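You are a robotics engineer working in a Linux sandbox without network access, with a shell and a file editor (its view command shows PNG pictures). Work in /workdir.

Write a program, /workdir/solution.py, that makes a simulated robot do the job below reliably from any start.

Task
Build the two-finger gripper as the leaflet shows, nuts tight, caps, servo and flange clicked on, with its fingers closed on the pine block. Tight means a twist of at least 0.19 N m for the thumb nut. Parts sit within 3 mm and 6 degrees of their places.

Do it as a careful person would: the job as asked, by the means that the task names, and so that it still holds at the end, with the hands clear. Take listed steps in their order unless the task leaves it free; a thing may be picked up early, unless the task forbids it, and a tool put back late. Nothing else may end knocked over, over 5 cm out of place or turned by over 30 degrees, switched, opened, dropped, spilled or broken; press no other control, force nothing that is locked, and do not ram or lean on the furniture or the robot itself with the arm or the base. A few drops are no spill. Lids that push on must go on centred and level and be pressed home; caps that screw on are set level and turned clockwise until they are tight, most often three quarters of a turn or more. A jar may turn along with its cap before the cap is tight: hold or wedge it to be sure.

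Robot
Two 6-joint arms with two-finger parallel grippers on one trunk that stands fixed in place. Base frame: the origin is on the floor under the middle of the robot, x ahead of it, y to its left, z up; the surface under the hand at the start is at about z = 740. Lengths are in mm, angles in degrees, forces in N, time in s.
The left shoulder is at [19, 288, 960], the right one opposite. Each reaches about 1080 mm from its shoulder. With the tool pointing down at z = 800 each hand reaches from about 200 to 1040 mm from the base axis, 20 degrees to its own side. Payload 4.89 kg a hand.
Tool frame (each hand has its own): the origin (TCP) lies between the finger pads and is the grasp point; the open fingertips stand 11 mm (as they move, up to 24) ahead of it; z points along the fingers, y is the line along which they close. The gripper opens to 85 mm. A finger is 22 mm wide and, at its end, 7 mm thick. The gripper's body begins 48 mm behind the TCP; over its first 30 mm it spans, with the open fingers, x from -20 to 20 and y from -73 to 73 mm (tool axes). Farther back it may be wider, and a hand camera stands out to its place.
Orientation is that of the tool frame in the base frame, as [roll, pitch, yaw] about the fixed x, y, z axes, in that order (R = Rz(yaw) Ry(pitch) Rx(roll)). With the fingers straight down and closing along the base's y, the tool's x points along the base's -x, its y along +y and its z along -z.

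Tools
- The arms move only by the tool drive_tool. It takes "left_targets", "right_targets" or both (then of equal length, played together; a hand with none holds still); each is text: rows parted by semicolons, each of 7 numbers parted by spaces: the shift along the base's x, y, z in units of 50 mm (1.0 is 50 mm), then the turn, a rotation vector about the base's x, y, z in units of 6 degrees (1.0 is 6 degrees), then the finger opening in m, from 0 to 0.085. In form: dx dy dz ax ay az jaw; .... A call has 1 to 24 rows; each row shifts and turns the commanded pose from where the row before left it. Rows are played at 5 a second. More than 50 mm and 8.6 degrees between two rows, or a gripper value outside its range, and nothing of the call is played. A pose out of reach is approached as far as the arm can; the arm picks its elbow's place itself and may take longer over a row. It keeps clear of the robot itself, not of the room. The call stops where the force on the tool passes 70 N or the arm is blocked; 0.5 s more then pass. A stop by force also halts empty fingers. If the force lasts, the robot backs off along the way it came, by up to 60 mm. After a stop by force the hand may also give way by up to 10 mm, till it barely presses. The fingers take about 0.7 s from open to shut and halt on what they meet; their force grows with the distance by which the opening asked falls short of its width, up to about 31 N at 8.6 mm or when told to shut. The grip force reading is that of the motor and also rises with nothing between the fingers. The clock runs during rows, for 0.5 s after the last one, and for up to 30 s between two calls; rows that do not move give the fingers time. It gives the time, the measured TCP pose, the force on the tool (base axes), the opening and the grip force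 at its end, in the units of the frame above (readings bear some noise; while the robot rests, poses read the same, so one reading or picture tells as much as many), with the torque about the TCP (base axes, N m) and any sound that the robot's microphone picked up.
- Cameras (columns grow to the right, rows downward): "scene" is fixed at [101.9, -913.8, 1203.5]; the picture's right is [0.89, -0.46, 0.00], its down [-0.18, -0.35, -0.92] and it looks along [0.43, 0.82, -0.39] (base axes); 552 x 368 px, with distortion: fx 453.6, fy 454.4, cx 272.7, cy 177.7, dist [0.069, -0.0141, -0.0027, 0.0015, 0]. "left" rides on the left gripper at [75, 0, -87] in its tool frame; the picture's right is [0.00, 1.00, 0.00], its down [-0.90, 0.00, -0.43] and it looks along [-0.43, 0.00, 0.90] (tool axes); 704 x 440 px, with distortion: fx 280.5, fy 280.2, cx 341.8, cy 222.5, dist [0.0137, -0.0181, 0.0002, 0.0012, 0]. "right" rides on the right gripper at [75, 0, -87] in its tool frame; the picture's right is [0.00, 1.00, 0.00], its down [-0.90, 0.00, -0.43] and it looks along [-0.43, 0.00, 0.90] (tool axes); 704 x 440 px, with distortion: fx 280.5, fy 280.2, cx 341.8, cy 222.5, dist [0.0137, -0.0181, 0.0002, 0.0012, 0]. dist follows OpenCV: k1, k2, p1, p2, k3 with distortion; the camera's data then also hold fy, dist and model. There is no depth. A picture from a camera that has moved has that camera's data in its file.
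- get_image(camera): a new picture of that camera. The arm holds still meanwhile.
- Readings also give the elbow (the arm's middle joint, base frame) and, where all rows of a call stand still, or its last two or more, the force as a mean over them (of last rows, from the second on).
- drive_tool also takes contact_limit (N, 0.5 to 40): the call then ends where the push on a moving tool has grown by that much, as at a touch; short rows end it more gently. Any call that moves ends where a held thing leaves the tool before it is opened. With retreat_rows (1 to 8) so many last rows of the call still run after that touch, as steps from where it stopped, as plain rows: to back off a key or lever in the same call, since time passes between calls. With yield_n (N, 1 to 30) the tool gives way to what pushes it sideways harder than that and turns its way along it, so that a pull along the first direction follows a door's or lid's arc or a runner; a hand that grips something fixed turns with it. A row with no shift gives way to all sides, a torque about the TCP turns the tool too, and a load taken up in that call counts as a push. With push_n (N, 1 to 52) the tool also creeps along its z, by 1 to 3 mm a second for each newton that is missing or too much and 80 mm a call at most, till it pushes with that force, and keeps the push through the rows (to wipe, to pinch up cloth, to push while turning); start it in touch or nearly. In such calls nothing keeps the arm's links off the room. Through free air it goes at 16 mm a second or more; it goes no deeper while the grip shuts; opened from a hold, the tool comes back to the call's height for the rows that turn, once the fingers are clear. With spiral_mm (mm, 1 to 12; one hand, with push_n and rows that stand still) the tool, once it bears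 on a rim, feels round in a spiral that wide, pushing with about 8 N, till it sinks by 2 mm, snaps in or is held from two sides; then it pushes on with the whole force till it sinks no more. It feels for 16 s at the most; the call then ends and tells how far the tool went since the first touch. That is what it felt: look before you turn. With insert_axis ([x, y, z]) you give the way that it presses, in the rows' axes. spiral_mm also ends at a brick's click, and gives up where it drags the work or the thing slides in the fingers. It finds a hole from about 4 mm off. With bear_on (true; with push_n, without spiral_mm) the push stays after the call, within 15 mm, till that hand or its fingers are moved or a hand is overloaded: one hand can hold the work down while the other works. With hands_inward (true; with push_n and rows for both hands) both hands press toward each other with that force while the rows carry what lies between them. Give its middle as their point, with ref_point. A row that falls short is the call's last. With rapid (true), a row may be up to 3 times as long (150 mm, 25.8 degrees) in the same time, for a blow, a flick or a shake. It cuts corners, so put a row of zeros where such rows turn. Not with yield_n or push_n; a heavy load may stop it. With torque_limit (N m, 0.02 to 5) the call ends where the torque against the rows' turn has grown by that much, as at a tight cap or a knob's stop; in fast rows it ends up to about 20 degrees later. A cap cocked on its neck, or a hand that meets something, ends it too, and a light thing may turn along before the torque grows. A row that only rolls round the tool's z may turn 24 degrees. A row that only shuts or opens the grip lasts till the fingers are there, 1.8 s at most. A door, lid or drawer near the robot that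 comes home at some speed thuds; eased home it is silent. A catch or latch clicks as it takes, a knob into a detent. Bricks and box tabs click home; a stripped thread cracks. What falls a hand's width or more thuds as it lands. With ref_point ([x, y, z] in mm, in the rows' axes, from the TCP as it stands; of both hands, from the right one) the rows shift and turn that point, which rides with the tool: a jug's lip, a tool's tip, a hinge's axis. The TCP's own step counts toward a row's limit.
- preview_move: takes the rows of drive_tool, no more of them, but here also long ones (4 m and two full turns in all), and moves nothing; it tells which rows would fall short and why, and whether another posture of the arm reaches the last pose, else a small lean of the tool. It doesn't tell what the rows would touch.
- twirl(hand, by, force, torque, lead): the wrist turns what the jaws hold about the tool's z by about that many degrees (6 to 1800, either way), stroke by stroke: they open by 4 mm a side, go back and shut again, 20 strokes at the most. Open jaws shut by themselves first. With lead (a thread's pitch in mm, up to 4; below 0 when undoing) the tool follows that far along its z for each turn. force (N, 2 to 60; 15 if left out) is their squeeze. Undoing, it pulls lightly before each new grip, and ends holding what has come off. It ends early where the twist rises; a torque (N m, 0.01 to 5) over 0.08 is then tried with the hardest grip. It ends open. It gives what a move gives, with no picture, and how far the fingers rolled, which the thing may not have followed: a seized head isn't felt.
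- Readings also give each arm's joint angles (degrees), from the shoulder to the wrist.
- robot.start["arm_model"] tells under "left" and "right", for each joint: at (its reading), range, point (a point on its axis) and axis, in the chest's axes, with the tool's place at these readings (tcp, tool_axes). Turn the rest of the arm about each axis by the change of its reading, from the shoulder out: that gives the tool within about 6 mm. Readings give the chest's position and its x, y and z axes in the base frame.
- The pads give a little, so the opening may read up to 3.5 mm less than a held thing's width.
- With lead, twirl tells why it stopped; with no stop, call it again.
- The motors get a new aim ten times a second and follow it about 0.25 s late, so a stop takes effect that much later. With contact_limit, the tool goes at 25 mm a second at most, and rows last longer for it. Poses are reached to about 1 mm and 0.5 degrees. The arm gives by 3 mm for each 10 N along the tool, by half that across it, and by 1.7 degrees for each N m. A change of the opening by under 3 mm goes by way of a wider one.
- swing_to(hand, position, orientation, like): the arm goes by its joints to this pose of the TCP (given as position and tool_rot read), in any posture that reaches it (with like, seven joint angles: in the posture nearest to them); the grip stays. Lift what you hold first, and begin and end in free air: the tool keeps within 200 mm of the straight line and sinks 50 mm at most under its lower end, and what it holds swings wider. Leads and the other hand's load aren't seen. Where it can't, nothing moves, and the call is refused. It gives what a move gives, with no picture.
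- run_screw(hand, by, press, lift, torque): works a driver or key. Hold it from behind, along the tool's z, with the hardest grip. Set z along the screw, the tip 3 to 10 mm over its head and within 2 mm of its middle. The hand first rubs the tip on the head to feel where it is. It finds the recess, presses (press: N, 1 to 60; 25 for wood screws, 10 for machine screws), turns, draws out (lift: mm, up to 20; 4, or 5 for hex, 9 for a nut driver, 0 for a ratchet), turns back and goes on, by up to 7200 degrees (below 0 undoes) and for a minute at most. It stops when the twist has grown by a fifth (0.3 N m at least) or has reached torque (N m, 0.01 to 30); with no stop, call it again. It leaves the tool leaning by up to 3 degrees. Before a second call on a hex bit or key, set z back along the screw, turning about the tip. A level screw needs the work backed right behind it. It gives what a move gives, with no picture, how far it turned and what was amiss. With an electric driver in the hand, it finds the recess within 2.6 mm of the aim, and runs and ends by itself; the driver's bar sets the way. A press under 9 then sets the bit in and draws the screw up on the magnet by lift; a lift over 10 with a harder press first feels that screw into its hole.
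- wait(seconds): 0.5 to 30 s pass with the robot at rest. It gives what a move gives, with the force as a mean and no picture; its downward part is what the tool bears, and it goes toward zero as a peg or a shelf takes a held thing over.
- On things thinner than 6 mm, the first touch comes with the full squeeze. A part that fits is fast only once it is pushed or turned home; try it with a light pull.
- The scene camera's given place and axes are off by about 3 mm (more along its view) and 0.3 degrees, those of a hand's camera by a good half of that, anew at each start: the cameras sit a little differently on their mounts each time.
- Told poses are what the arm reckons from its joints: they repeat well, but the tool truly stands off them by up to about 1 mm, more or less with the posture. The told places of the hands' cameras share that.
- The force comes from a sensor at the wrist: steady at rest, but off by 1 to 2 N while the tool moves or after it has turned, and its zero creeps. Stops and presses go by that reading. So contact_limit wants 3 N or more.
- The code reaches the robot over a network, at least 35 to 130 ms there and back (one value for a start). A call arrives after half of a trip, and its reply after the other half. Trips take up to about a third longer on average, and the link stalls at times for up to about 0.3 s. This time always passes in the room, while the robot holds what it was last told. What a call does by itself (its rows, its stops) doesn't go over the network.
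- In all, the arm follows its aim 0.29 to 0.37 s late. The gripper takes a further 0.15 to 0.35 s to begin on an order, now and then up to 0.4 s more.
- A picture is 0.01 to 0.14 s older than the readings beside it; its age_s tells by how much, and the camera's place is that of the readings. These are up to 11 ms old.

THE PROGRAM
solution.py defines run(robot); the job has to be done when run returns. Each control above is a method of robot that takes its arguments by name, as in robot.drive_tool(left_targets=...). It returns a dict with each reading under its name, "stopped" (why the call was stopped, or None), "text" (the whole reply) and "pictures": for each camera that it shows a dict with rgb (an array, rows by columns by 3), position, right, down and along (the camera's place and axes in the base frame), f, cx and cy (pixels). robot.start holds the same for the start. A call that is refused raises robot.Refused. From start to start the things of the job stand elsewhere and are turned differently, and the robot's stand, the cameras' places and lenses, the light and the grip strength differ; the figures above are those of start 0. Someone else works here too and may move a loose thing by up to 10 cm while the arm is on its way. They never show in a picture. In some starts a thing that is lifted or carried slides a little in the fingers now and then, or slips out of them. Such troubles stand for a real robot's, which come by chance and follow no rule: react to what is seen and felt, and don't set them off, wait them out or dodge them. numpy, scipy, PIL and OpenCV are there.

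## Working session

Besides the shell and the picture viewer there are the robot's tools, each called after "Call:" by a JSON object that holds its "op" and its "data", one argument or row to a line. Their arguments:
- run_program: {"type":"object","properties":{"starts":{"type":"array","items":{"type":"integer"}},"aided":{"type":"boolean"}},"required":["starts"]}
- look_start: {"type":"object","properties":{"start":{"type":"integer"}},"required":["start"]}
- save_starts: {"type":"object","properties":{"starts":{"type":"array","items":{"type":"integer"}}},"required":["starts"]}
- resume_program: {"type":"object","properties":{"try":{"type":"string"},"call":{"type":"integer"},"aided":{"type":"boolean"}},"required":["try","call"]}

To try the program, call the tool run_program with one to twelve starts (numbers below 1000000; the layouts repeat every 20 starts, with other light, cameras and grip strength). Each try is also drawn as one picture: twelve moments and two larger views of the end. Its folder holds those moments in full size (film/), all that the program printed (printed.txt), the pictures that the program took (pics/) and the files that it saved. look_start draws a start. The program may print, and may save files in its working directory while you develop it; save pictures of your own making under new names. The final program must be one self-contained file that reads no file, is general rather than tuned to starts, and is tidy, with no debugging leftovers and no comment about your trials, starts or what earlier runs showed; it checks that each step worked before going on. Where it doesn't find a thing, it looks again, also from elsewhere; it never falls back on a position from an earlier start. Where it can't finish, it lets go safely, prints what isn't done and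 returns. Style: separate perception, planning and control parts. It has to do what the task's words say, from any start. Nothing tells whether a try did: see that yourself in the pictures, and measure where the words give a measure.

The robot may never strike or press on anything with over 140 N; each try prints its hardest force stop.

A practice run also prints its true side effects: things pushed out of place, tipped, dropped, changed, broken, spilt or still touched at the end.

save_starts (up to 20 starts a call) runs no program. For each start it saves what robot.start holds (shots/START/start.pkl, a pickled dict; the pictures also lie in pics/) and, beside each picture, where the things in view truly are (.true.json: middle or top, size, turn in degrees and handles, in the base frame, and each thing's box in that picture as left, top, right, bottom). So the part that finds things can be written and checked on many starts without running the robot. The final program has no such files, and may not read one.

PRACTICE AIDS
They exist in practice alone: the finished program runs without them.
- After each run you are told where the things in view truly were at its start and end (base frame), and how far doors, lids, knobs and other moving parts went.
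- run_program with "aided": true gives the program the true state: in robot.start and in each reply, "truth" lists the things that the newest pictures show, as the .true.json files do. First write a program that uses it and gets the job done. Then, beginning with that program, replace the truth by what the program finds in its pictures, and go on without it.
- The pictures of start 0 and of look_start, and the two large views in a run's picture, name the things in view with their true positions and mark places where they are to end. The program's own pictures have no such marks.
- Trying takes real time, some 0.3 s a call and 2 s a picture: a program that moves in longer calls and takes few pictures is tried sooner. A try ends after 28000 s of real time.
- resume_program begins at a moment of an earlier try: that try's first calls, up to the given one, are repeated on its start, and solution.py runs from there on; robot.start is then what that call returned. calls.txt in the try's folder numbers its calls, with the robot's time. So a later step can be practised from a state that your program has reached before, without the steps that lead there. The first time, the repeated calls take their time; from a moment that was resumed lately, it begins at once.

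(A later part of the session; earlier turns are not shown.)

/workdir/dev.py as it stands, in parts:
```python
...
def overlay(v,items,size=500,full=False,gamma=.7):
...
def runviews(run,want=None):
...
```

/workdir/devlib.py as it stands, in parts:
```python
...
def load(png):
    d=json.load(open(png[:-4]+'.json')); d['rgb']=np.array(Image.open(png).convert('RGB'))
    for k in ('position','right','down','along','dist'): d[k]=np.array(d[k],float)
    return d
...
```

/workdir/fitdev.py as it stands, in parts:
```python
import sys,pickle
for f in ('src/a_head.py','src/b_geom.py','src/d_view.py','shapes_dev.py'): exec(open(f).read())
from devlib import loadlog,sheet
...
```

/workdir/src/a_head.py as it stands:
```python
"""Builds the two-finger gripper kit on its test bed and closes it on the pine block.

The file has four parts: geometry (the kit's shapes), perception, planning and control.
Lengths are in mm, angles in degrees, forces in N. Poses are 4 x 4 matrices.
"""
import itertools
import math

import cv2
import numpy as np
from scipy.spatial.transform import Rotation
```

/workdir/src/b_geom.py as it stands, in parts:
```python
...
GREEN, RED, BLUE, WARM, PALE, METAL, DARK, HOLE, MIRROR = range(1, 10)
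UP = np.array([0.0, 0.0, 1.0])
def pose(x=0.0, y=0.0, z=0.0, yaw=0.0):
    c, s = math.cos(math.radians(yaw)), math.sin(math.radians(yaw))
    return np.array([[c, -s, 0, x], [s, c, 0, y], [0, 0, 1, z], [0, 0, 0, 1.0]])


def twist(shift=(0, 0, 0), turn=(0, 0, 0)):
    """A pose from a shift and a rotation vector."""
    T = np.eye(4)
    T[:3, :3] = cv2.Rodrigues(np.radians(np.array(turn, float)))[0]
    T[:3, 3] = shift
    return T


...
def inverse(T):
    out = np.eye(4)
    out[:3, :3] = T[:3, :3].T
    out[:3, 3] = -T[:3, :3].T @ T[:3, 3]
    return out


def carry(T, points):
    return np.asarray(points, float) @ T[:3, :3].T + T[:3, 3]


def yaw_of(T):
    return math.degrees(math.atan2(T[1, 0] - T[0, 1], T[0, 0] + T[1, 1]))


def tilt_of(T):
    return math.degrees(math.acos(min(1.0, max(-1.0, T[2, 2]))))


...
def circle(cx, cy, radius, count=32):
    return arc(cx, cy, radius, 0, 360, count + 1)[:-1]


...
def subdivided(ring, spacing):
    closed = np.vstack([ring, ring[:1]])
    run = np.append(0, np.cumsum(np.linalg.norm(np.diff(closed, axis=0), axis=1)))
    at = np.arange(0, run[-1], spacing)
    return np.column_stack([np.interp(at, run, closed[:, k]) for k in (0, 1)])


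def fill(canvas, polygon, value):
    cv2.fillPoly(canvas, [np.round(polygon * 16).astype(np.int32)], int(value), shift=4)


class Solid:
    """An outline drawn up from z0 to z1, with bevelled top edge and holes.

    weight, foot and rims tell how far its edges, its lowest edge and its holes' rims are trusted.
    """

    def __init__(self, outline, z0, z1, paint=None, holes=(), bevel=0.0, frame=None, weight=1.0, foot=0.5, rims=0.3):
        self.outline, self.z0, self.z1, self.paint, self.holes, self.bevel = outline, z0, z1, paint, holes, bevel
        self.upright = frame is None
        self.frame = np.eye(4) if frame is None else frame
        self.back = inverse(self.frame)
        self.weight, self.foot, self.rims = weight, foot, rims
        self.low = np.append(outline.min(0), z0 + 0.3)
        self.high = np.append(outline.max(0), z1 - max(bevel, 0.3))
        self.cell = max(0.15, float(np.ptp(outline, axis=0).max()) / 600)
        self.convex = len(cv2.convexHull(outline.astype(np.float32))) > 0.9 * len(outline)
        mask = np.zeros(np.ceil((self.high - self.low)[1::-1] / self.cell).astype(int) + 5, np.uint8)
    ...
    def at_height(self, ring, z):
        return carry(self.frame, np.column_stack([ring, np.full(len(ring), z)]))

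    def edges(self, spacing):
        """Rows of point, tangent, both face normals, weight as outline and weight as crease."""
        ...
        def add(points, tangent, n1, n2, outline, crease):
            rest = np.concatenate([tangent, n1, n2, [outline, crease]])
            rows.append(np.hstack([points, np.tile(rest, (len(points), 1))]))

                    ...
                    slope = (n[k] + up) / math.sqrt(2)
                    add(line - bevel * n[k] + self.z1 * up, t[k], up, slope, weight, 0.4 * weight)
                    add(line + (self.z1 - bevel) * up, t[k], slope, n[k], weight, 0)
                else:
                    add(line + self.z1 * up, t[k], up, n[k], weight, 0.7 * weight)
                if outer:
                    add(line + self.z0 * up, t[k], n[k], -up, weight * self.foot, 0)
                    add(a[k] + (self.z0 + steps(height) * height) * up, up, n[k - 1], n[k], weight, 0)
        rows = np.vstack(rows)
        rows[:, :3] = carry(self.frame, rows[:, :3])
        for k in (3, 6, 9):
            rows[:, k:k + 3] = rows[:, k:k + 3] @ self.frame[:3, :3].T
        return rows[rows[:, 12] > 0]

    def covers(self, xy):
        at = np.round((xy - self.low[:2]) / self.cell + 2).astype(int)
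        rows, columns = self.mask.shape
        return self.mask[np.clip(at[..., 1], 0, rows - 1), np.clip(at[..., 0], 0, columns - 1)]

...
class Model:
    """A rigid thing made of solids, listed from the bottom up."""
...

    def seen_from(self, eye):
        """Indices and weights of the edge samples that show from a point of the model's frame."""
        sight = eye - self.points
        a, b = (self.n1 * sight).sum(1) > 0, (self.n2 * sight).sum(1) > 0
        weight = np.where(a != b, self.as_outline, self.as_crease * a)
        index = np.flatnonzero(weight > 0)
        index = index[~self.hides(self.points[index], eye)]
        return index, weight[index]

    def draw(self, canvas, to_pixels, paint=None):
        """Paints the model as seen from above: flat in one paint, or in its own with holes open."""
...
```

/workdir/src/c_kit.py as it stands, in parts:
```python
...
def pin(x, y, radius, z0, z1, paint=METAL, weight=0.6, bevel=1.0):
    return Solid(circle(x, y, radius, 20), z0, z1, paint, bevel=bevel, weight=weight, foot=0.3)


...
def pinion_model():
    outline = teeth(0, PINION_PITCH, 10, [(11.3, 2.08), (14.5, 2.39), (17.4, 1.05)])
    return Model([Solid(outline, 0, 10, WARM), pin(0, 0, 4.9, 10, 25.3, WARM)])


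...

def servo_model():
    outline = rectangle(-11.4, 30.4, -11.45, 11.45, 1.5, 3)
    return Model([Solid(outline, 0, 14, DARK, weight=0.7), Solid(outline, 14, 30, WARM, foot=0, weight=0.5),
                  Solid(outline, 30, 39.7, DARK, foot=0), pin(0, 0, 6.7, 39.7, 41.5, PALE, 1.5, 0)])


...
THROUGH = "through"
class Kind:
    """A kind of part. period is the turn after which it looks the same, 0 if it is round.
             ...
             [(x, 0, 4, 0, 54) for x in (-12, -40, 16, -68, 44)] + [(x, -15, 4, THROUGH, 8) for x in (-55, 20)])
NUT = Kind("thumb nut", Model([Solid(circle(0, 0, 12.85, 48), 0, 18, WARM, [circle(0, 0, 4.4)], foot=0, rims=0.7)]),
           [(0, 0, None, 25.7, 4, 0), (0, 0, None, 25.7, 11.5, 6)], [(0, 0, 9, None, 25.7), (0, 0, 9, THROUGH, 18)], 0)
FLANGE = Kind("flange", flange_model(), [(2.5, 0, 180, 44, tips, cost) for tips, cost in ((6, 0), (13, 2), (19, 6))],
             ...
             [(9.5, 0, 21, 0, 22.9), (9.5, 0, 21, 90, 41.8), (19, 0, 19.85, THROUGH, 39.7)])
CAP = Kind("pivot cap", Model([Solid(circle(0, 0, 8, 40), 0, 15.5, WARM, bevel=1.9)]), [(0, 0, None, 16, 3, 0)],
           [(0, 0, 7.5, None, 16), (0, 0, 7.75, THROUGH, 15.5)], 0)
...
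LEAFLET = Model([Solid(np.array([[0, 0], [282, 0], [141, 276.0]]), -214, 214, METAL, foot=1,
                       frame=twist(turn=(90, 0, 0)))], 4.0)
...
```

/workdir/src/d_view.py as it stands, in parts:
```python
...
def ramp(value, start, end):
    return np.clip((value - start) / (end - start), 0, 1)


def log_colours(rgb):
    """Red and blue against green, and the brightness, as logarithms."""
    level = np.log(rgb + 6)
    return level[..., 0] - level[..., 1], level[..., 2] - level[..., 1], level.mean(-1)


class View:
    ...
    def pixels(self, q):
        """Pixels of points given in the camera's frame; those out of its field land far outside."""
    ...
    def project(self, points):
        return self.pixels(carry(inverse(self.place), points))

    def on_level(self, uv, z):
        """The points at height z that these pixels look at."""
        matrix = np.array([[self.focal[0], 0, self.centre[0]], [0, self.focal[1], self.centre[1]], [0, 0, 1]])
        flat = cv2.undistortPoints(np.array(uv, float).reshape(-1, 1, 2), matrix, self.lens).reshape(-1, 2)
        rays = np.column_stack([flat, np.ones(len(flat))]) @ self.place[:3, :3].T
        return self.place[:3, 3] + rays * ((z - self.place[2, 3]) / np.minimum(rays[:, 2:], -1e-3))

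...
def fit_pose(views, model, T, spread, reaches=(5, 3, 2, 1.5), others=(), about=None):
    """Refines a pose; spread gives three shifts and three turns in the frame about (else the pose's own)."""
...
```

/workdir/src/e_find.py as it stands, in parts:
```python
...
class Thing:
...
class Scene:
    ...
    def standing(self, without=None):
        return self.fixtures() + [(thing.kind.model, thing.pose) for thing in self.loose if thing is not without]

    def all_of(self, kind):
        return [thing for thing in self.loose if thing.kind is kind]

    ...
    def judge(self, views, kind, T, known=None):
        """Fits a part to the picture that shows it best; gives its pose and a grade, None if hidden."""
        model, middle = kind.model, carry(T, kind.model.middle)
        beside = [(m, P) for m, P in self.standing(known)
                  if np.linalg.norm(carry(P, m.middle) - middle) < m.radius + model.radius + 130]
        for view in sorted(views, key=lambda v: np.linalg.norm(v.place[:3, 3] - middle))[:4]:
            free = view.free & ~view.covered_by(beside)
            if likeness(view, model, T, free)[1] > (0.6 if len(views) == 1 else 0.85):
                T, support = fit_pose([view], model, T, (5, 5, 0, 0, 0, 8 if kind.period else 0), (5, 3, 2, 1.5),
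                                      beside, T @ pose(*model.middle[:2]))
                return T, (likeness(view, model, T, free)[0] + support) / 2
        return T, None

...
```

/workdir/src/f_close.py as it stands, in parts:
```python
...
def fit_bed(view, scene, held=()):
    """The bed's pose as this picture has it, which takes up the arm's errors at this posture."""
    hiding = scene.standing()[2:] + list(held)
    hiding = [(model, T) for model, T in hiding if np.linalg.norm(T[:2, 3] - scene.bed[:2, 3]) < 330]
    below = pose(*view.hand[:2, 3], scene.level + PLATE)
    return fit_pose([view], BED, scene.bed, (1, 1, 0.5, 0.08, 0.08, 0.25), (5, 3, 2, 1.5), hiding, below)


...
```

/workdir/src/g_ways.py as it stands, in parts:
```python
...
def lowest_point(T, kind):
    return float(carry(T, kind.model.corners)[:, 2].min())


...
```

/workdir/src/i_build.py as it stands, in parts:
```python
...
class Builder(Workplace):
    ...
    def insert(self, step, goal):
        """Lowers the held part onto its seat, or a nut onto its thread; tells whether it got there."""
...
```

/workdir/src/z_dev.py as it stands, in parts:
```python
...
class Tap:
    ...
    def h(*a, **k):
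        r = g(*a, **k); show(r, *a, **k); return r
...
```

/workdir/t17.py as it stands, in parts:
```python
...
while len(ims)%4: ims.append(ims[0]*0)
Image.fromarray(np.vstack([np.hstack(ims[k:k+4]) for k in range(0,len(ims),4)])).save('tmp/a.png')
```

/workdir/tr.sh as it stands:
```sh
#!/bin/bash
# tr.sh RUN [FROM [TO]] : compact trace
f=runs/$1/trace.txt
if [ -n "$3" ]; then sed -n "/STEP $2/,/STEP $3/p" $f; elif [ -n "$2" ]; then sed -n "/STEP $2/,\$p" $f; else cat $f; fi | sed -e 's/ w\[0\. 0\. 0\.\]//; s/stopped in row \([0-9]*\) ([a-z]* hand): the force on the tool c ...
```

```bash
cd /workdir; for s in 4 5 6 8; do echo == $s; W=260 ./tr.sh 018_start$s | grep -B2 -i "passed\|70 N\|blocked\|backed" | cut -c1-260; done | head -70
```

```text
== 4
 held [ 0.43 0.08 -0. -0. 0.03 -0. ] 0.69
 176 t358.6 l n3 d[ 0. 0. 70.] j4.0 -> [598. 374.5 849.5] y135.1 F [0.2, 0.0, -0.4] o 16.0 27.7 
 177 t360.3 l n24 d[ 0. 0. -575.15] w[-23.67 -27.51 0.09] j4.0 -> [598.3 374.8 764.8] y135.1 F [-0.2, 0.1, 1.4] o 16.0 28.1 STOP stops so far: 1, the hardest at 70 N | stopped in row 6 (left hand): the force on the tool passed its limit at 70 N (the readings a
 178 t361.6 l n1 d[0. 0. 0.] j30.0 -> [598.3 374.8 764.8] y135.1 F [0.1, 0.1, -0.2] o 30.1 0.0 stops so far: 1, the hardest at 70 N
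 179 t363.3 l n5 d[0. 0. 0.] j30.0 -> [598.3 374.8 764.8] y135.1 F [0.2, 0.3, -0.2] o 30.1 0.1 stops so far: 1, the hardest at 70 N
 180 t364.6 l n3 d[ 0. 0. 70.] j30.0 -> [597.5 374.9 834.8] y135.1 F [0.3, -0.1, -0.6] o 30.1 0.1 stops so far: 1, the hardest at 70 N
 181 t370.4 l n21 d[ 10.71 -0.77 103.82] w[ 3.8 -1.49 -135.1 ] j85.0 -> [608.3 374.5 937.9] y0.0 F [-0.6, 1.3, -1.0] o 85.1 0.0 stops so far: 1, the hardest at 70 N
 182 LOOK 48 ['look_from', 'look_down', 'EXPERIMENT']
 183 t374.7 l n17 d[ -4.73 14.05 -80. ] w[ 0. 0. -110.55] j85.0 -> [604.5 388.8 857.7] y-110.8 F [-0.7, 2.5, -1.6] o 85.1 0.1 stops so far: 1, the hardest at 70 N
 184 LOOK 49 ['look_from', 'look_round', 'EXPERIMENT']
 185 t379.4 l n19 d[-20.06 -16.51 0. ] w[ 0. 0. 120.] j85.0 -> [584.4 371.2 857.9] y9.4 F [-0.4, 1.1, -0.7] o 85.1 0.1 stops so far: 1, the hardest at 70 N
 186 LOOK 50 ['look_from', 'look_round', 'EXPERIMENT']
 187 t384.0 l n19 d[24.33 -9.12 0. ] w[ 0. 0. 120.] j85.0 -> [609.6 362.1 858.1] y129.1 F [-0.6, -0.2, -0.3] o 85.1 0.0 stops so far: 1, the hardest at 70 N
--
STEP drop6:pivot cap
 pick left [450.47 47.07 746.67] yaw 90 tilt 0 cost 1.8 gap 6 pinch [0. 0. 3.] 90 
 190 t387.5 l n12 d[-158.49 -315.6 -37.29] w[ 0. 0. -39.45] j85.0 -> [451.5 46.4 820.5] y89.9 F [-0.2, 0.1, -0.6] o 85.1 0.1 stops so far: 1, the hardest at 70 N
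 191 LOOK 52 ['look_from', 'EXPERIMENT', 'run']
 pick left [451.07 47.45 746.67] yaw 90 tilt 0 cost 0.0 gap 6 pinch [0. 0. 3.] 90 
 192 t390.2 l n4 d[ 0.6 0.39 -35. ] j28.0 -> [452. 46.6 785.1] y90.0 F [-0.4, 0.0, 0.0] o 28.0 0.0 stops so far: 1, the hardest at 70 N
 193 t391.1 l n1 d[-1.08 0.5 0. ] j28.0 -> [450.7 47.5 785.2] y90.0 F [0.2, 0.0, -0.8] o 28.0 0.1 stops so far: 1, the hardest at 70 N
 settled [-0.05 -0.27 1.13] [ 0.1 0.1 -0. ]
 194 t392.6 l n4 d[ 0. 0. -18.87] j28.0 {'cl': 5.0} -> [451. 47.3 766.5] y90.0 F [0.0, -0.2, 0.3] o 28.0 0.1 stops so far: 1, the hardest at 70 N
 195 t394.6 l n3 d[0. 0. 0.] j4.0 -> [451. 47.3 766.5] y90.0 F [0.3, 0.1, 0.2] o 16.0 27.7 stops so far: 1, the hardest at 70 N
 196 t395.7 l n2 d[ 0. 0. 14.] j4.0 -> [451. 47.3 780.3] y90.0 F [0.6, -0.2, -0.7] o 16.0 27.9 stops so far: 1, the hardest at 70 N
 197 LOOK 53 ['take', 'EXPERIMENT', 'run']
 held [ 0.46 -0.07 0. 0. 0.01 0. ] 0.62
 198 t397.1 l n3 d[ 0. 0. 70.] j4.0 -> [450.7 47.4 850.8] y90.0 F [-0.2, 0.4, -0.9] o 16.0 27.4 stops so far: 1, the hardest at 70 N
 199 t399.5 l n8 d[ 0. 0. -70.6] w[-57.98 -4.08 0. ] j4.0 -> [451.2 47.4 780.5] y89.7 F [2.9, 1.9, -0.9] o 16.0 27.6 stops so far: 1, the hardest at 70 N
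 200 t400.8 l n1 d[0. 0. 0.] j30.0 -> [451.4 47.8 780.1] y89.6 F [2.7, 1.0, -0.9] o 30.1 0.1 stops so far: 1, the hardest at 70 N
 201 t402.5 l n5 d[0. 0. 0.] j30.0 -> [451.4 47.8 780.1] y89.6 F [2.9, 0.7, -1.0] o 30.1 0.0 stops so far: 1, the hardest at 70 N
 202 t403.8 l n3 d[ 0. 0. 70.] j30.0 -> [450.4 47.6 849.9] y89.6 F [2.9, 1.2, -1.7] o 30.1 0.1 stops so far: 1, the hardest at 70 N
 203 t409.8 l n22 d[ 12.93 -17.19 87.76] w[ 39.53 -34.34 -89.98] j85.0 -> [464.2 30.1 937.9] y-0.1 F [-0.3, 1.2, -1.0] o 85.1 0.0 stops so far: 1, the hardest at 70 N
 204 LOOK 54 ['look_from', 'look_down', 'EXPERIMENT']
 205 t413.7 l n15 d[-10.19 -15. -80. ] w[ 0. 0. 89.26] j85.0 -> [453.8 15.5 857.9] y88.8 F [-0.6, -0.2, -0.4] o 85.1 0.0 stops so far: 1, the hardest at 70 N
 206 LOOK 55 ['look_from', 'look_round', 'EXPERIMENT']
 207 t418.3 l n19 d[-12.7 22.67 0. ] w[ 0. 0. -120.] j85.0 -> [441.4 37.9 858. ] y-31.1 F [-0.6, 1.5, -1.0] o 85.1 0.0 stops so far: 1, the hardest at 70 N
 208 LOOK 56 ['look_from', 'look_round', 'EXPERIMENT']
 209 t423.0 l n19 d[25.98 -0.33 0. ] w[ 0. 0. -120.] j85.0 -> [467.5 38.3 857.8] y-150.9 F [-0.8, 2.5, -1.6] o 85.1 0.1 stops so far: 1, the hardest at 70 N
--
STEP drop7:red finger
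 pick right [ 527.18 -454.46 754.92] yaw -78 tilt 0 cost 3.2 gap 6 pinch [37.47 8.96 1.5 ] 9 
 212 t429.4 l n24 d[ -5.64 546.36 126. ] w[ 0. 0. 182.79] j85.0 -> [463. 586. 983.7] y31.9 F [-0.8, 0.7, -0.1] o 85.1 0.0 stops so far: 1, the hardest at 70 N
 213 t430.9 l n4 d[-0.37 35.63 54. ] w[ 0. 0. 11.92] j85.0 -> [ 462.7 621.3 1037.5] y43.6 F [-0.1, 0.0, -0.6] o 85.1 0.1 stops so far: 1, the hardest at 70 N
 214 t433.8 r n11 d[ 69.19 182.12 -219.13] w[ 0. 0. -33.99] j85.0 -> [ 527.7 -437.9 819.7] y-78.1 F [-1.3, 0.5, -1.2] o 85.1 0.1 stops so far: 1, the hardest at 70 N
 215 LOOK 58 ['look_from', 'EXPERIMENT', 'run']
 pick right [ 527.78 -454.03 754.92] yaw -78 tilt 0 cost 1.3 gap 6 pinch [37.47 8.96 1.5 ] 9 
 216 t436.1 r n4 d[ 0.64 0.43 -35. ] w[ 0. 0. -0.12] j37.2 -> [ 527.5 -437.6 784.6] y-78.1 F [-0.9, 0.8, 0.4] o 37.1 0.0 stops so far: 1, the hardest at 70 N
 217 t437.0 r n1 d[1.86 0.2 0. ] w[-0.05 -0.17 0.01] j37.2 -> [ 529.4 -437.2 784.8] y-78.1 F [-1.6, 1.0, -0.2] o 37.1 0.0 stops so far: 1, the hardest at 70 N
 settled [ 0.42 -0.15 -0.02] [ 0.04 -0.2 0.01]
 218 t438.8 r n5 d[ 0. 0. -20.02] j37.2 {'cl': 5.0} -> [ 529.2 -437.2 764.2] y-78.1 F [0.9, 0.3, -0.5] o 37.1 0.1 stops so far: 1, the hardest at 70 N
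 219 t440.5 r n3 d[0. 0. 0.] j13.2 -> [ 529.1 -437.2 764.2] y-78.1 F [0.1, 0.8, -0.6] o 25.3 27.8 stops so far: 1, the hardest at 70 N
 220 t441.6 r n2 d[ 0. 0. 14.] j13.2 -> [ 529.4 -437.2 778.6] y-78.1 F [0.4, 0.1, -1.6] o 25.3 28.2 stops so far: 1, the hardest at 70 N
 221 LOOK 59 ['take', 'EXPERIMENT', 'run']
 held [ 0.76 0.3 -0.29 0.13 0.7 0.03] 0.76
 222 t443.1 r n3 d[ 0. 0. 70.] j13.2 -> [ 529. -437. 848.4] y-78.1 F [0.6, 0.0, -1.1] o 25.3 27.5 stops so far: 1, the hardest at 70 N
 223 t445.2 r n7 d[ 0. 0. -42.98] w[50.65 -2.43 0.15] j13.2 -> [ 530.4 -437.6 806.6] y-78.4 F [0.3, 0.6, 2.6] o 24.8 27.8 stops so far: 1, the hardest at 70 N
 224 t446.5 r n1 d[0. 0. 0.] j39.2 -> [ 530.1 -437.6 806. ] y-78.4 F [0.0, -0.7, -0.6] o 39.7 0.1 stops so far: 1, the hardest at 70 N
 225 t448.2 r n5 d[0. 0. 0.] j39.2 -> [ 530.1 -437.6 806.1] y-78.4 F [0.0, -0.6, -0.5] o 39.7 0.1 stops so far: 1, the hardest at 70 N
 226 t449.5 r n3 d[ 0. 0. 70.] j39.2 -> [ 529.6 -437.7 876.4] y-78.5 F [-0.1, -1.3, -1.3] o 39.7 0.0 stops so far: 1, the hardest at 70 N
 227 t455.1 r n20 d[ 7.85 -4.28 63.13] w[-37.87 -27.62 77.98] j85.0 -> [ 537.4 -442.1 938.9] y-0.1 F [1.4, -1.9, -0.2] o 85.1 0.0 stops so far: 1, the hardest at 70 N
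 228 LOOK 60 ['look_from', 'look_down', 'EXPERIMENT']
 229 t459.2 r n16 d[ -7.18 -14.74 -80. ] w[ 0. 0. 100.84] j85.0 -> [ 529.8 -456.1 858.8] y100.6 F [3.4, -4.1, 0.2] o 85.1 0.1 stops so far: 1, the hardest at 70 N
 230 LOOK 61 ['look_from', 'look_round', 'EXPERIMENT']
 231 t463.8 r n19 d[-16.99 19.65 0. ] w[ 0. 0. -120.] j85.0 -> [ 513.2 -436.2 858.5] y-19.2 F [1.1, -1.9, -0.6] o 85.1 0.0 stops so far: 1, the hardest at 70 N
 232 LOOK 62 ['look_from', 'look_round', 'EXPERIMENT']
 233 t468.5 r n19 d[25.52 4.88 0. ] w[ 0. 0. -120.] j85.0 -> [ 537.8 -431.8 858.3] y-139.3 F [-0.5, 0.4, -1.1] o 85.1 0.0 stops so far: 1, the hardest at 70 N
--
STEP drop8:gear cover
```

```bash
cd /workdir; sed -i 's/s\/ M \\\[/s\/stops so far: [0-9]*, the hardest at [0-9]* N *|*\/\/; s\/ M \\[/' tr.sh; for s in 4 5 6 8; do W=130 ./tr.sh 018_start$s | grep  "STOP stopped.*passed"; done; grep -c STEP runs/018_start*/trace.txt
cat > t18.py <<'E'
from dev import *
def cases(run):
    V=runviews(run); out={}
    for k,v in enumerate(V):
        if v.meta['step'].startswith('drop') and v.meta['caller'][1] in('look_down','look_round'): out.setdefault(v.meta['step'],[]).append(v)
    return {k:v for k,v in out.items() if len(v)==4}
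if __name__=='__main__':
    tiles=[]
    for s in sys.argv[1].split(','):
        for name,V in cases(f'018_start{s}').items():
            site=V[0].meta['state']['extra']['site'].copy(); site[2]=V[0].scene.level+10
            v=V[0]; c=v.project(site); r=150
            im=cv2.getRectSubPix(v.rgb,(2*r,2*r),tuple(map(float,c))); im=cv2.resize(im,(240,240),interpolation=cv2.INTER_AREA)
            im=(255*(im/255.)**.7).astype(np.uint8); cv2.putText(im,f'{s} {name[4:]}',(2,12),0,.42,(255,255,255),1); tiles.append(im)
    while len(tiles)%7: tiles.append(tiles[0]*0)
    Image.fromarray(np.vstack([np.hstack(tiles[i:i+7]) for i in range(0,len(tiles),7)])).save('tmp/a.png')
E
python t18.py 4,5
```

```text
runs/018_start4/trace.txt:15
runs/018_start5/trace.txt:15
runs/018_start6/trace.txt:15
runs/018_start8/trace.txt:15
```

View /workdir/tmp/a.png

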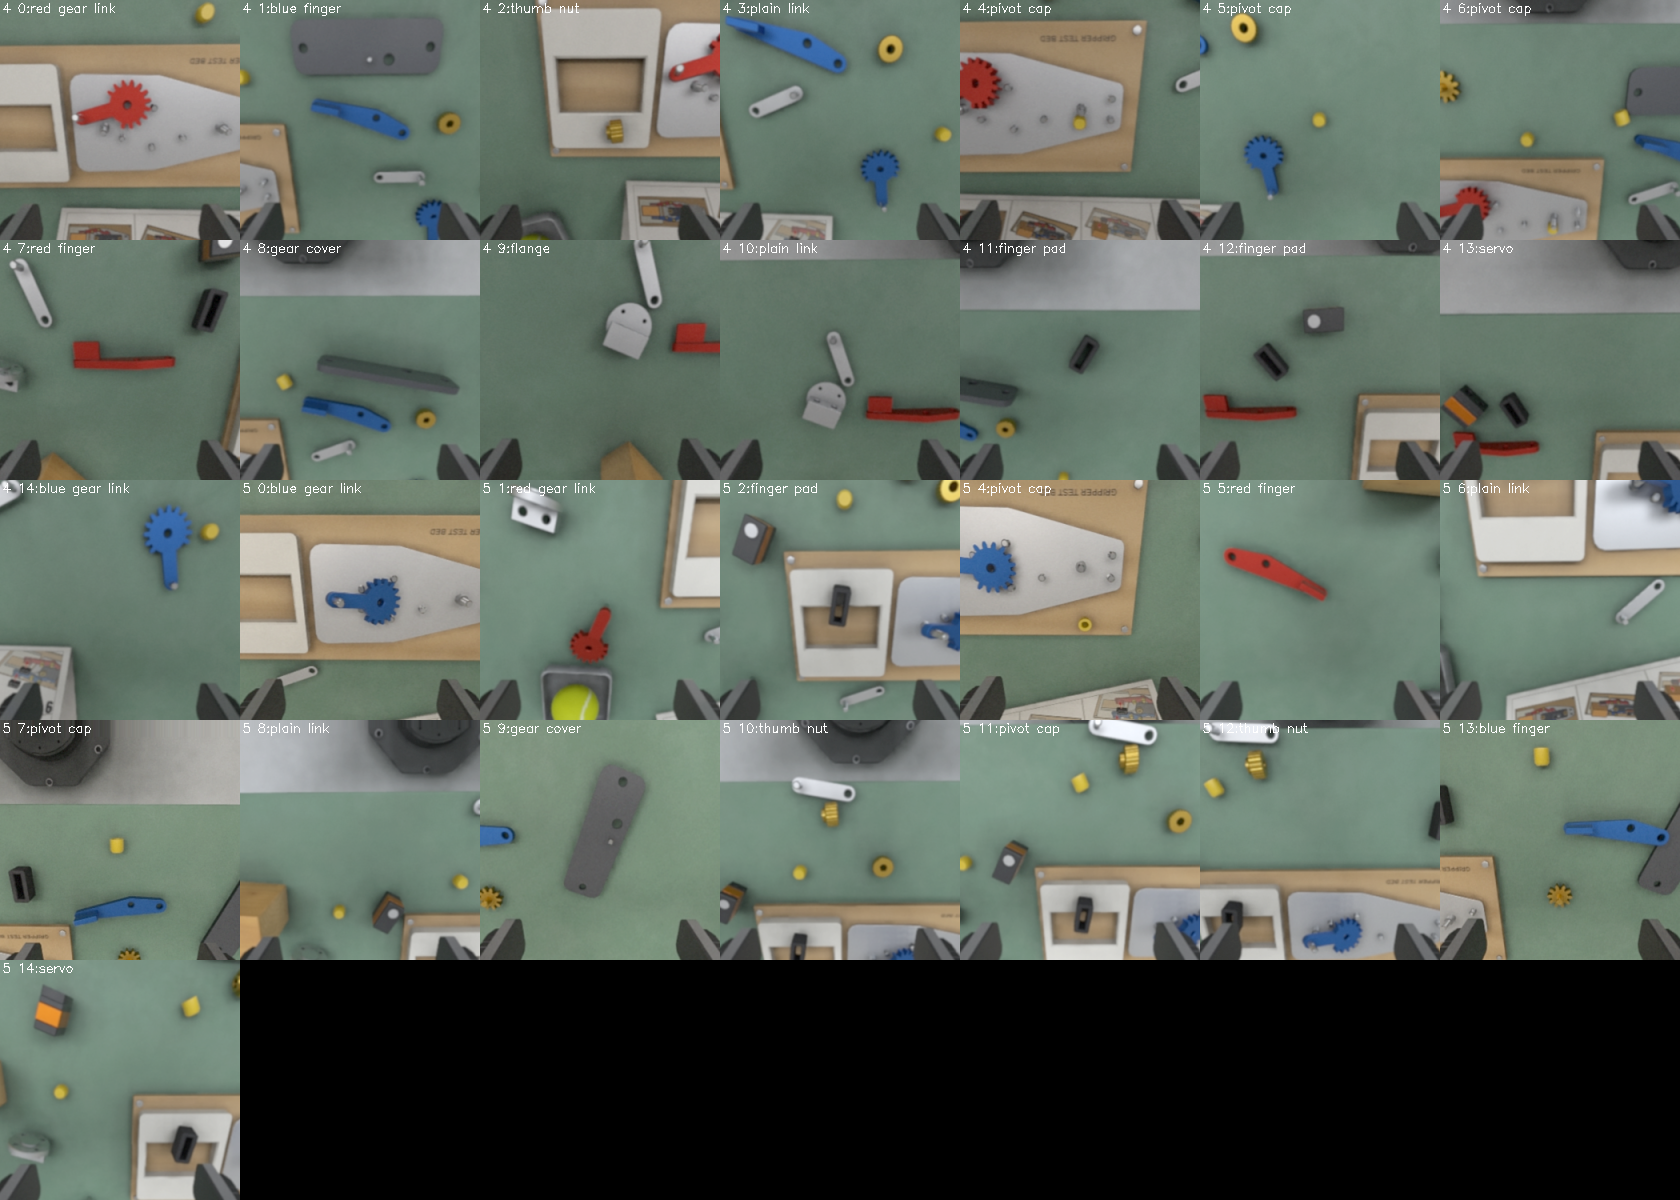

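```bash
cd /workdir; for s in 4 5 6 8; do W=400 ./tr.sh 018_start$s | grep  "passed its" | cut -c1-70; done
cat > t19.py <<'E'
from t18 import *
L=[('4','2:thumb nut',None),('5','10:thumb nut',(335,-78,752)),('5','4:pivot cap',(613,127,758)),('5','14:servo',None),('6',None,(360,-265,751)),('8',None,(713,-116,751))]
rows=[]
for s,name,at in L:
    C=cases(f'018_start{s}'); V=[v for k,v in C.items() if k.endswith(name or 'pinion')][0]
    if at is None:
        v=V[0]; site=v.meta['state']['extra']['site'].copy(); site[2]=v.scene.level+10; c=v.project(site)
        px={'4':(135,131),'5':(53,50)}[s]; at=v.on_level(c+(np.array(px)-120)*300/240,v.scene.level+(39 if s=='4' else 12))[0]
    t=[]
    for v in V:
        c=v.project(np.array(at,float)); d=np.linalg.norm(v.place[:3,3]-at); r=int(280*(42 if 'servo' in (name or '') else 26)/d)
        im=cv2.resize(cv2.getRectSubPix(v.rgb,(2*r,2*r),tuple(map(float,c))),(200,200),interpolation=cv2.INTER_CUBIC); t.append((255*(im/255.)**.7).astype(np.uint8))
    rows.append(np.hstack(t))
Image.fromarray(np.vstack([np.hstack(rows[i:i+2]) for i in (0,2,4)])).save('tmp/a.png')
E
python t19.py
```

```text
 177 t360.3 l n24 d[ 0. 0. -575.15] w[-23.67 -27.51 0.09] j4.0 -> [598
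 294 t578.1 r n24 d[ 0. 0. -574.54] w[ 20.37 -32.84 0.13] j4.0 -> [ 43
 254 t487.2 l n24 d[ 0. 0. -572.05] w[ 7.71 33.16 0.05] j42.0 -> [431.
 101 t206.4 l n24 d[ 0. 0. -574.26] w[-18.24 36.52 0.07] j4.0 -> [755.
 170 t331.4 l n24 d[ 0. 0. -574.33] w[ 16.39 -29.4 -0.05] j4.0 -> [391
 357 t678.0 l n24 d[ 0. 0. -571.36] w[-28.77 -23.69 -0.16] j42.0 -> [5
 263 t521.0 l n24 d[ 0. 0. -573.98] w[ 15.03 -30.1 -0.02] j4.0 -> [416
 336 t657.6 l n24 d[ 0. 0. -561.37] w[-28. -17.76 0.05] j7.8 -> [493.9
```

View /workdir/tmp/a.png

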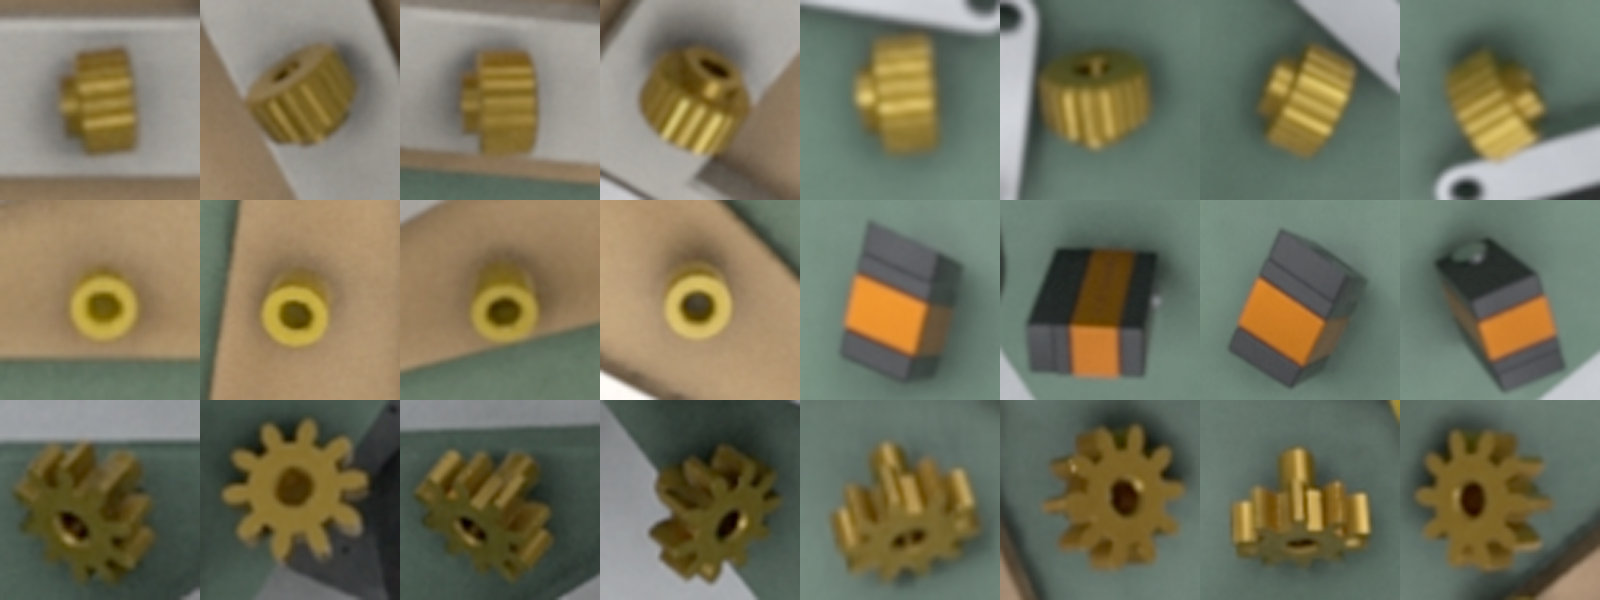

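```bash
cd /workdir; python - <<'E'
import re
p='src/b_geom.py'; s=open(p).read()
s=s.replace('''    """An outline drawn up from z0 to z1, with bevelled top edge and holes.

    weight, foot and rims tell how far its edges, its lowest edge and its holes' rims are trusted.
    """

    def __init__(self, outline, z0, z1, paint=None, holes=(), bevel=0.0, frame=None, weight=1.0, foot=0.5, rims=0.3):
        self.outline, self.z0, self.z1, self.paint, self.holes, self.bevel = outline, z0, z1, paint, holes, bevel
''','''    """An outline drawn up from z0 to z1, with bevelled top edge, holes, and sockets in its underside.

    weight, foot and rims tell how far its edges, its lowest edge and its holes' rims are trusted.
    """

    def __init__(self, outline, z0, z1, paint=None, holes=(), sockets=(), bevel=0.0, frame=None,
                 weight=1.0, foot=0.5, rims=0.3):
        self.outline, self.z0, self.z1, self.paint = outline, z0, z1, paint
        self.holes, self.sockets, self.bevel = holes, sockets, bevel
''')
s=s.replace('''        rows = np.vstack(rows)
        rows[:, :3]''','''        for ring in (*self.holes, *self.sockets):
            a = np.column_stack([subdivided(ring, spacing), np.full(len(subdivided(ring, spacing)), self.z0)])
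            for start, end in zip(a, np.roll(a, -1, 0)):
                add((start + end)[None] / 2, unit(end - start), -up, -up, self.rims, 2 * self.rims)
        rows = np.vstack(rows)
        rows[:, :3]''').replace('''            a = np.column_stack([subdivided(ring, spacing), np.full(len(subdivided(ring, spacing)), self.z0)])
''','''            a = np.insert(subdivided(ring, spacing), 2, self.z0, axis=1)
''')
s=s.replace('''def yaw_of(T):''','''def unit(vector):
    return vector / max(np.linalg.norm(vector), 1e-9)


def yaw_of(T):''')
open(p,'w').write(s)
p='src/c_kit.py'; s=open(p).read()
s=s.replace('''Model([Solid(outline, 0, 10, WARM), pin(0, 0, 4.9, 10, 25.3, WARM)])''','''Model([Solid(outline, 0, 10, WARM, sockets=[circle(0, 0, 4.6)]), pin(0, 0, 4.9, 10, 25.3, WARM)])''')
s=s.replace('''def servo_model():''','''def nut_model():
    bore = [circle(0, 0, 4.4)]
    return Model([Solid(circle(0, 0, 7.5), 0, 5, WARM, sockets=bore),
                  Solid(circle(0, 0, 12.85, 48), 5, 18, WARM, bore, foot=0.3, rims=0.7)])


def cap_model():
    return Model([Solid(circle(0, 0, 8, 40), 0, 15.5, WARM, sockets=[circle(0, 0, 4.2)], bevel=1.9, rims=0.6)])


def servo_model():''')
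s=s.replace('''NUT = Kind("thumb nut", Model([Solid(circle(0, 0, 12.85, 48), 0, 18, WARM, [circle(0, 0, 4.4)], foot=0, rims=0.7)]),
           [(0, 0, None, 25.7, 4, 0), (0, 0, None, 25.7, 11.5, 6)], [(0, 0, 9, None, 25.7), (0, 0, 9, THROUGH, 18)], 0)''',
'''NUT = Kind("thumb nut", nut_model(), [(0, 0, None, 25.7, 4, 0), (0, 0, None, 25.7, 11.5, 6)],
           [(0, 0, 11.5, None, 25.7), (0, 0, 9, THROUGH, 18)], 0)''')
s=s.replace('''CAP = Kind("pivot cap", Model([Solid(circle(0, 0, 8, 40), 0, 15.5, WARM, bevel=1.9)]), [(0, 0, None, 16, 3, 0)],''','''CAP = Kind("pivot cap", cap_model(), [(0, 0, None, 16, 3, 0)],''')
open(p,'w').write(s)
E
cat > src/f_lost.py <<'E'
# ======================================================================================
# Perception: a part that has fallen and may lie any way, on the table or on other things
# ======================================================================================

class Traces:
    """What a picture shows that the known things don't explain: a model's paints, and edges."""

    def __init__(self, view, things, model):
        self.view = view
        labels = np.zeros(view.free.shape, np.float32)
        for k, (other, T) in enumerate(things):
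            stencil = other.draw(np.zeros(labels.shape, np.uint8), lambda points, T=T: view.project(carry(T, points)))
            labels[stencil > 0] = 16.0 * k + stencil[stencil > 0]
        plain = cv2.morphologyEx(labels, cv2.MORPH_GRADIENT, np.ones((4, 4))) == 0
        colours = np.dstack(log_colours(cv2.GaussianBlur(view.rgb.astype(np.float32), (0, 0), 0.8))) * (1, 1, 0.3)
        for label in np.unique(labels):
            colours[labels == label] -= np.median(colours[labels == label], 0)
        strange = ramp(np.linalg.norm(colours, axis=2), 0.08, 0.25) * np.where(plain & (labels % 16 != MIRROR), 1, 0.3)
        paint = np.max([view.paints[paint] for paint in model.paints], 0) * (0.4 + 0.6 * strange) - 0.5
        gx, gy = (cv2.Sobel(view.tones, cv2.CV_32F, *order, scale=1 / 8) for order in ((1, 0), (0, 1)))
        energy = (gx * gx + gy * gy).sum(2)
        ridge = (energy / (cv2.dilate(energy, np.ones((3, 3))) + 1e-6)) ** 2 * np.where(plain, 1, 0.3) / (energy + 0.12)
        layers = [paint, ridge * (gy * gy - gx * gx).sum(2), -2 * ridge * (gx * gy).sum(2)]
        self.sharp = (np.dstack(layers) * view.free[..., None]).astype(np.float32)
        self.layers = self.sharp

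    def blur(self, width):
        """Spreads the traces over about that many pixels, each edge keeping its height."""
        self.layers = cv2.GaussianBlur(self.sharp, (0, 0), width) * np.float32((1, 1.5 * width, 1.5 * width))

    def _at(self, q):
        uv = self.view.pixels(q).astype(np.float32)
        return cv2.remap(self.layers, uv[..., 0], uv[..., 1], cv2.INTER_LINEAR)

    def score(self, sketch, poses, with_edges=True):
        """How well the traces go with the sketched model at each of many poses."""
        T = (inverse(self.view.place) @ poses).astype(np.float32)
        turn, shift = T[:, :3, :3].transpose(0, 2, 1), T[:, None, :3, 3]
        score = self._at(sketch.body @ turn + shift)[..., 0].mean(1)
        if with_edges:
            eye = -(shift @ T[:, :3, :3])[:, 0]
            a, b = (eye @ normal.T > (normal * sketch.points).sum(1) for normal in (sketch.n1, sketch.n2))
            weight = np.where(a != b, sketch.as_outline, sketch.as_crease * a)
            q, t = sketch.points @ turn + shift, sketch.tangents @ turn
            dx, dy = (t[..., k] - q[..., k] / q[..., 2] * t[..., 2] for k in (0, 1))
            length, found = np.hypot(dx, dy) + 1e-3, self._at(q)
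            met = ((dx * dx - dy * dy) * found[..., 1] + 2 * dx * dy * found[..., 2]) / length
            score += (weight * met).sum(1) / ((weight * length).sum(1) + 1e-3)
        return score


class Sketch:
    """A few of a model's edge samples, the sharp ones rather than the flat, and points of its body."""

    def __init__(self, model, random, count=170):
        sharp = np.clip(1.5 * np.linalg.norm(model.n1 - model.n2, axis=1), 0.25, 1)
        sharp[(model.n1 == model.n2).all(1)] = 1
        chance = np.cumsum(sharp * model.as_outline)
        index = np.searchsorted(chance, (np.arange(count) + random.random(count)) * chance[-1] / count)
        self.points, self.tangents, self.n1, self.n2 = (np.float32(rows[index]) for rows in (
            model.points, model.tangents, model.n1, model.n2))
        self.as_outline = np.float32(1 / sharp[index])
        self.as_crease = np.float32(self.as_outline * model.as_crease[index] / model.as_outline[index])
        cloud = random.uniform(model.low, model.high, (3000, 3))
        self.body = np.float32(cloud[model.holds(cloud)][:32])
        self.levers = np.sqrt(self.body.var(0).sum() - self.body.var(0))


class Hunt:
    """Searches a patch of the scene for a part in any pose: many poses are tried, the best bettered."""

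    CELL = 2.0

    def __init__(self, scene, views, kind, site, radius):
        self.scene, self.views, self.kind = scene, views, kind
        self.random = np.random.default_rng(0)
        self.site, self.radius = np.array(site[:2], float), radius
        self.beside = scene.standing_near(site, radius + kind.model.radius + 60)
        self.sketch = Sketch(kind.model, self.random)
        self.traces = [Traces(view, self.beside, kind.model) for view in views]

    def _ground(self, points):
        """The height of what is known to stand under each point."""
        half = int((self.radius + 2 * self.kind.model.radius) / self.CELL)
        heights = np.zeros((2 * half, 2 * half), np.uint8)
        for model, T in self.beside:
            for solid in model.solids:
                layer, top = np.zeros_like(heights), carry(T, solid.at_height(solid.outline, solid.z1))[:, 2].max()
                for ring, value in [(solid.outline, top - self.scene.level)] + [(hole, 0) for hole in solid.holes]:
                    fill(layer, (carry(T, solid.at_height(ring, solid.z1))[:, :2] - self.site) / self.CELL + half, value)
                heights = np.maximum(heights, layer * (model is not LEAFLET))
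        at = np.clip(np.round((points[..., :2] - self.site) / self.CELL + half).astype(int), 0, 2 * half - 1)
        return self.scene.level + heights[at[..., 1], at[..., 0]]

    def _scatter(self, count):
        """Poses in which the part might have come to rest: on a face of its hull, or leaning."""
        model, random = self.kind.model, self.random
        hull = ConvexHull(model.corners - self.sketch.body.mean(0))
        rays = Rotation.random(2000, random).apply(UP)
        down = hull.equations[(rays @ hull.equations[:, :3].T / -hull.equations[:, 3]).argmax(1), :3]
        down[:700] = -UP
        down += random.normal(0, 0.2, down.shape) * (random.random((len(down), 1)) < 0.4)
        laid = Rotation.from_euler("zy", np.column_stack([-np.arctan2(down[:, 1], down[:, 0]),
                                                          np.arctan2(np.hypot(*down.T[:2]), -down[:, 2])]))
        turns = Rotation.from_euler("z", random.uniform(0, 2 * math.pi, (count, 1))) * laid[random.integers(0, 2000, count)]
        poses = np.tile(np.eye(4), (count, 1, 1))
        poses[:, :3, :3] = turns.as_matrix()
        poses[:, :2, 3] = self.site + random.uniform(-self.radius, self.radius, (count, 2))
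        poses[:, :3, 3] -= turns.apply(model.middle)
        feet = self.sketch.points[::6] @ poses[:, :3, :3].transpose(0, 2, 1) + poses[:, None, :3, 3]
        poses[:, 2, 3] += (self._ground(feet) - feet[..., 2]).max(1)
        return poses

    def _score(self, poses, with_edges=True):
        return np.concatenate([np.mean([traces.score(self.sketch, batch, with_edges) for traces in self.traces], 0)
                               for batch in np.array_split(poses, 1 + len(poses) // 500)])

    def _best_apart(self, poses, scores, count, cell):
        """The best poses, of which no two are nearly alike."""
        poses = poses[np.argsort(-scores)]
        marks = [poses[:, :3] @ np.append(self.kind.model.middle, 1), 12 * poses[:, :3, 2]]
        if self.kind.period == 360:
            marks.append(12 * poses[:, :3, 0])
        first = np.unique(np.round(np.hstack(marks) / cell), axis=0, return_index=True)[1]
        return poses[np.sort(first)[:count]]

    def _shaken(self, poses, size, copies):
        """Copies of each pose, all but the first shifted and turned a little."""
        change = self.random.normal(0, size, (len(poses), copies, 6)) * (self.random.random((len(poses), copies, 6)) < 0.5)
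        change[:, 0] = 0
        turns = Rotation.from_rotvec(change[..., 3:].reshape(-1, 3) / self.sketch.levers * 0.7)
        nudges = np.tile(np.eye(4), (len(turns), 1, 1))
        nudges[:, :3, :3] = turns.as_matrix()
        nudges[:, :3, 3] = change[..., :3].reshape(-1, 3) + self.kind.model.middle - turns.apply(self.kind.model.middle)
        return poses.repeat(copies, 0) @ nudges

    def candidates(self):
        for traces in self.traces:
            traces.blur(3)
        poses = self._scatter(300000)
        poses = poses[np.argsort(-self._score(poses, False))[:15000]]
        scores = self._score(poses)
        for count, size in zip(np.geomspace(1500, 50, 22).astype(int), np.geomspace(4, 0.6, 22)):
            for traces in self.traces:
                traces.blur(1 + 0.6 * size)
            copies = 4 + 2500 // count
            poses = self._shaken(self._best_apart(poses, scores, count, 3), size, copies)
            scores = self._score(poses).reshape(-1, copies)
            poses, scores = poses[scores.argmax(1) + copies * np.arange(len(scores))], scores.max(1)
        return self._best_apart(poses, scores, 8, 6)

    def best(self):
        """The likeliest pose, and a grade for it."""
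        model = self.kind.model
        fits = [fit_pose(self.views, model, T, (2, 2, 2, 5, 5, 5), (3, 2, 1.5), self.beside, T @ twist(model.middle))
                for T in self.candidates()]
        poses = np.array([T for T, _ in fits])
        grades = (self._score(poses) + [support for _, support in fits]) / 2
        self.log = [(round(g, 2), round(s, 2), round(tilt_of(T))) for g, (T, s) in zip(grades, fits)]
        return poses[grades.argmax()], grades.max()
E
python - <<'E'
p='/workdir/src/b_geom.py'; s=open(p).read()
s=s.replace('''    def seen_from(self, eye):''','''    def holds(self, points):
        """Which points lie inside the model."""
        inside = np.zeros(len(points), bool)
        for solid in self.solids:
            q = carry(solid.back, points)
            inside |= solid.covers(q[:, :2]) & (q[:, 2] > solid.z0) & (q[:, 2] < solid.z1)
        return inside

    def seen_from(self, eye):''')
open(p,'w').write(s)
p='/workdir/src/a_head.py'; s=open(p).read()
s=s.replace('from scipy.spatial.transform','from scipy.spatial import ConvexHull\nfrom scipy.spatial.transform'); open(p,'w').write(s)
p='/workdir/src/e_find.py'; s=open(p).read()
s=s.replace('''    def all_of(self, kind):''','''    def standing_near(self, point, distance, without=None):
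        return [(model, T) for model, T in self.standing(without)
                if np.linalg.norm(carry(T, model.middle)[:2] - point[:2]) < model.radius + distance]

    def all_of(self, kind):''')
s=s.replace('''        beside = [(m, P) for m, P in self.standing(known)
                  if np.linalg.norm(carry(P, m.middle) - middle) < m.radius + model.radius + 130]
''','''        beside = self.standing_near(middle, model.radius + 130, known)
''')
open(p,'w').write(s)
E
cat > t20.py <<'E'
from t18 import *
s=sys.argv[1]; want=sys.argv[2].split(',') if len(sys.argv)>2 else None
f=f'tmp/found{s}.pkl'
import os
found=pickle.load(open(f,'rb')) if os.path.exists(f) else {}
tiles=[]; before=[]
for name,V in cases(f'018_start{s}').items():
    kind=KIND[name.split(':')[1]]; S=V[0].scene; site=V[0].meta['state']['extra']['site']
    S.loose+=[Thing(KIND[n.split(':')[1]],found[n][0]) for n in before if n in found and found[n][1]>0.5]; before.append(name)
    if want and name.split(':')[0][4:] not in want: continue
    for v in V:
        if np.linalg.norm(inverse(S.bed@pose(40))[:3]@np.append(site,1))<200: v.place=S.bed@inverse(fit_bed(v,S)[0])@v.place
    t=time.time(); h=Hunt(S,V,kind,site,150); T,g=h.best(); found[name]=(T,g)
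    print(s,name[4:],carry(T,kind.model.middle).round(0),f'tilt {tilt_of(T):.0f} low {lowest_point(T,kind)-S.level:.1f} g {g:.2f} {time.time()-t:.0f}s',' '.join(f'{a:.2f}/{b:.2f}/{c}' for a,b,c in sorted(h.log)[::-1][:4]),flush=True)
    ims=[overlay(v,[(kind.model,T,h.beside)],120) for v in V[1:3]]; im=np.hstack(ims); cv2.putText(im,f'{s} {name[4:]} {g:.2f}',(2,12),0,.42,(255,255,255),1); tiles.append(im)
pickle.dump(found,open(f,'wb')); pickle.dump(tiles,open(f'tmp/tiles{s}.pkl','wb'))
E
cat > tiles.py <<'E'
import pickle,sys,numpy as np
from PIL import Image
tiles=sum([pickle.load(open(f'tmp/tiles{s}.pkl','rb')) for s in sys.argv[1].split(',')],[]); n=int(sys.argv[2]) if len(sys.argv)>2 else 7
while len(tiles)%n: tiles.append(tiles[0]*0)
Image.fromarray(np.vstack([np.hstack(tiles[i:i+n]) for i in range(0,len(tiles),n)])).save('tmp/a.png')
E
nproc; export OMP_NUM_THREADS=1 OPENBLAS_NUM_THREADS=1; python t20.py 4 0,2
```

```text
2
4 0:red gear link [ 570. -109.  774.] tilt 19 low 14.9 g 0.77 10s 0.77/0.70/20 0.77/0.70/19 0.77/0.70/19 0.77/0.70/19
4 2:thumb nut [ 642. -208.  777.] tilt 90 low 25.7 g 0.78 9s 0.78/0.68/90 0.76/0.68/90 0.70/0.56/94 0.62/0.46/81
```

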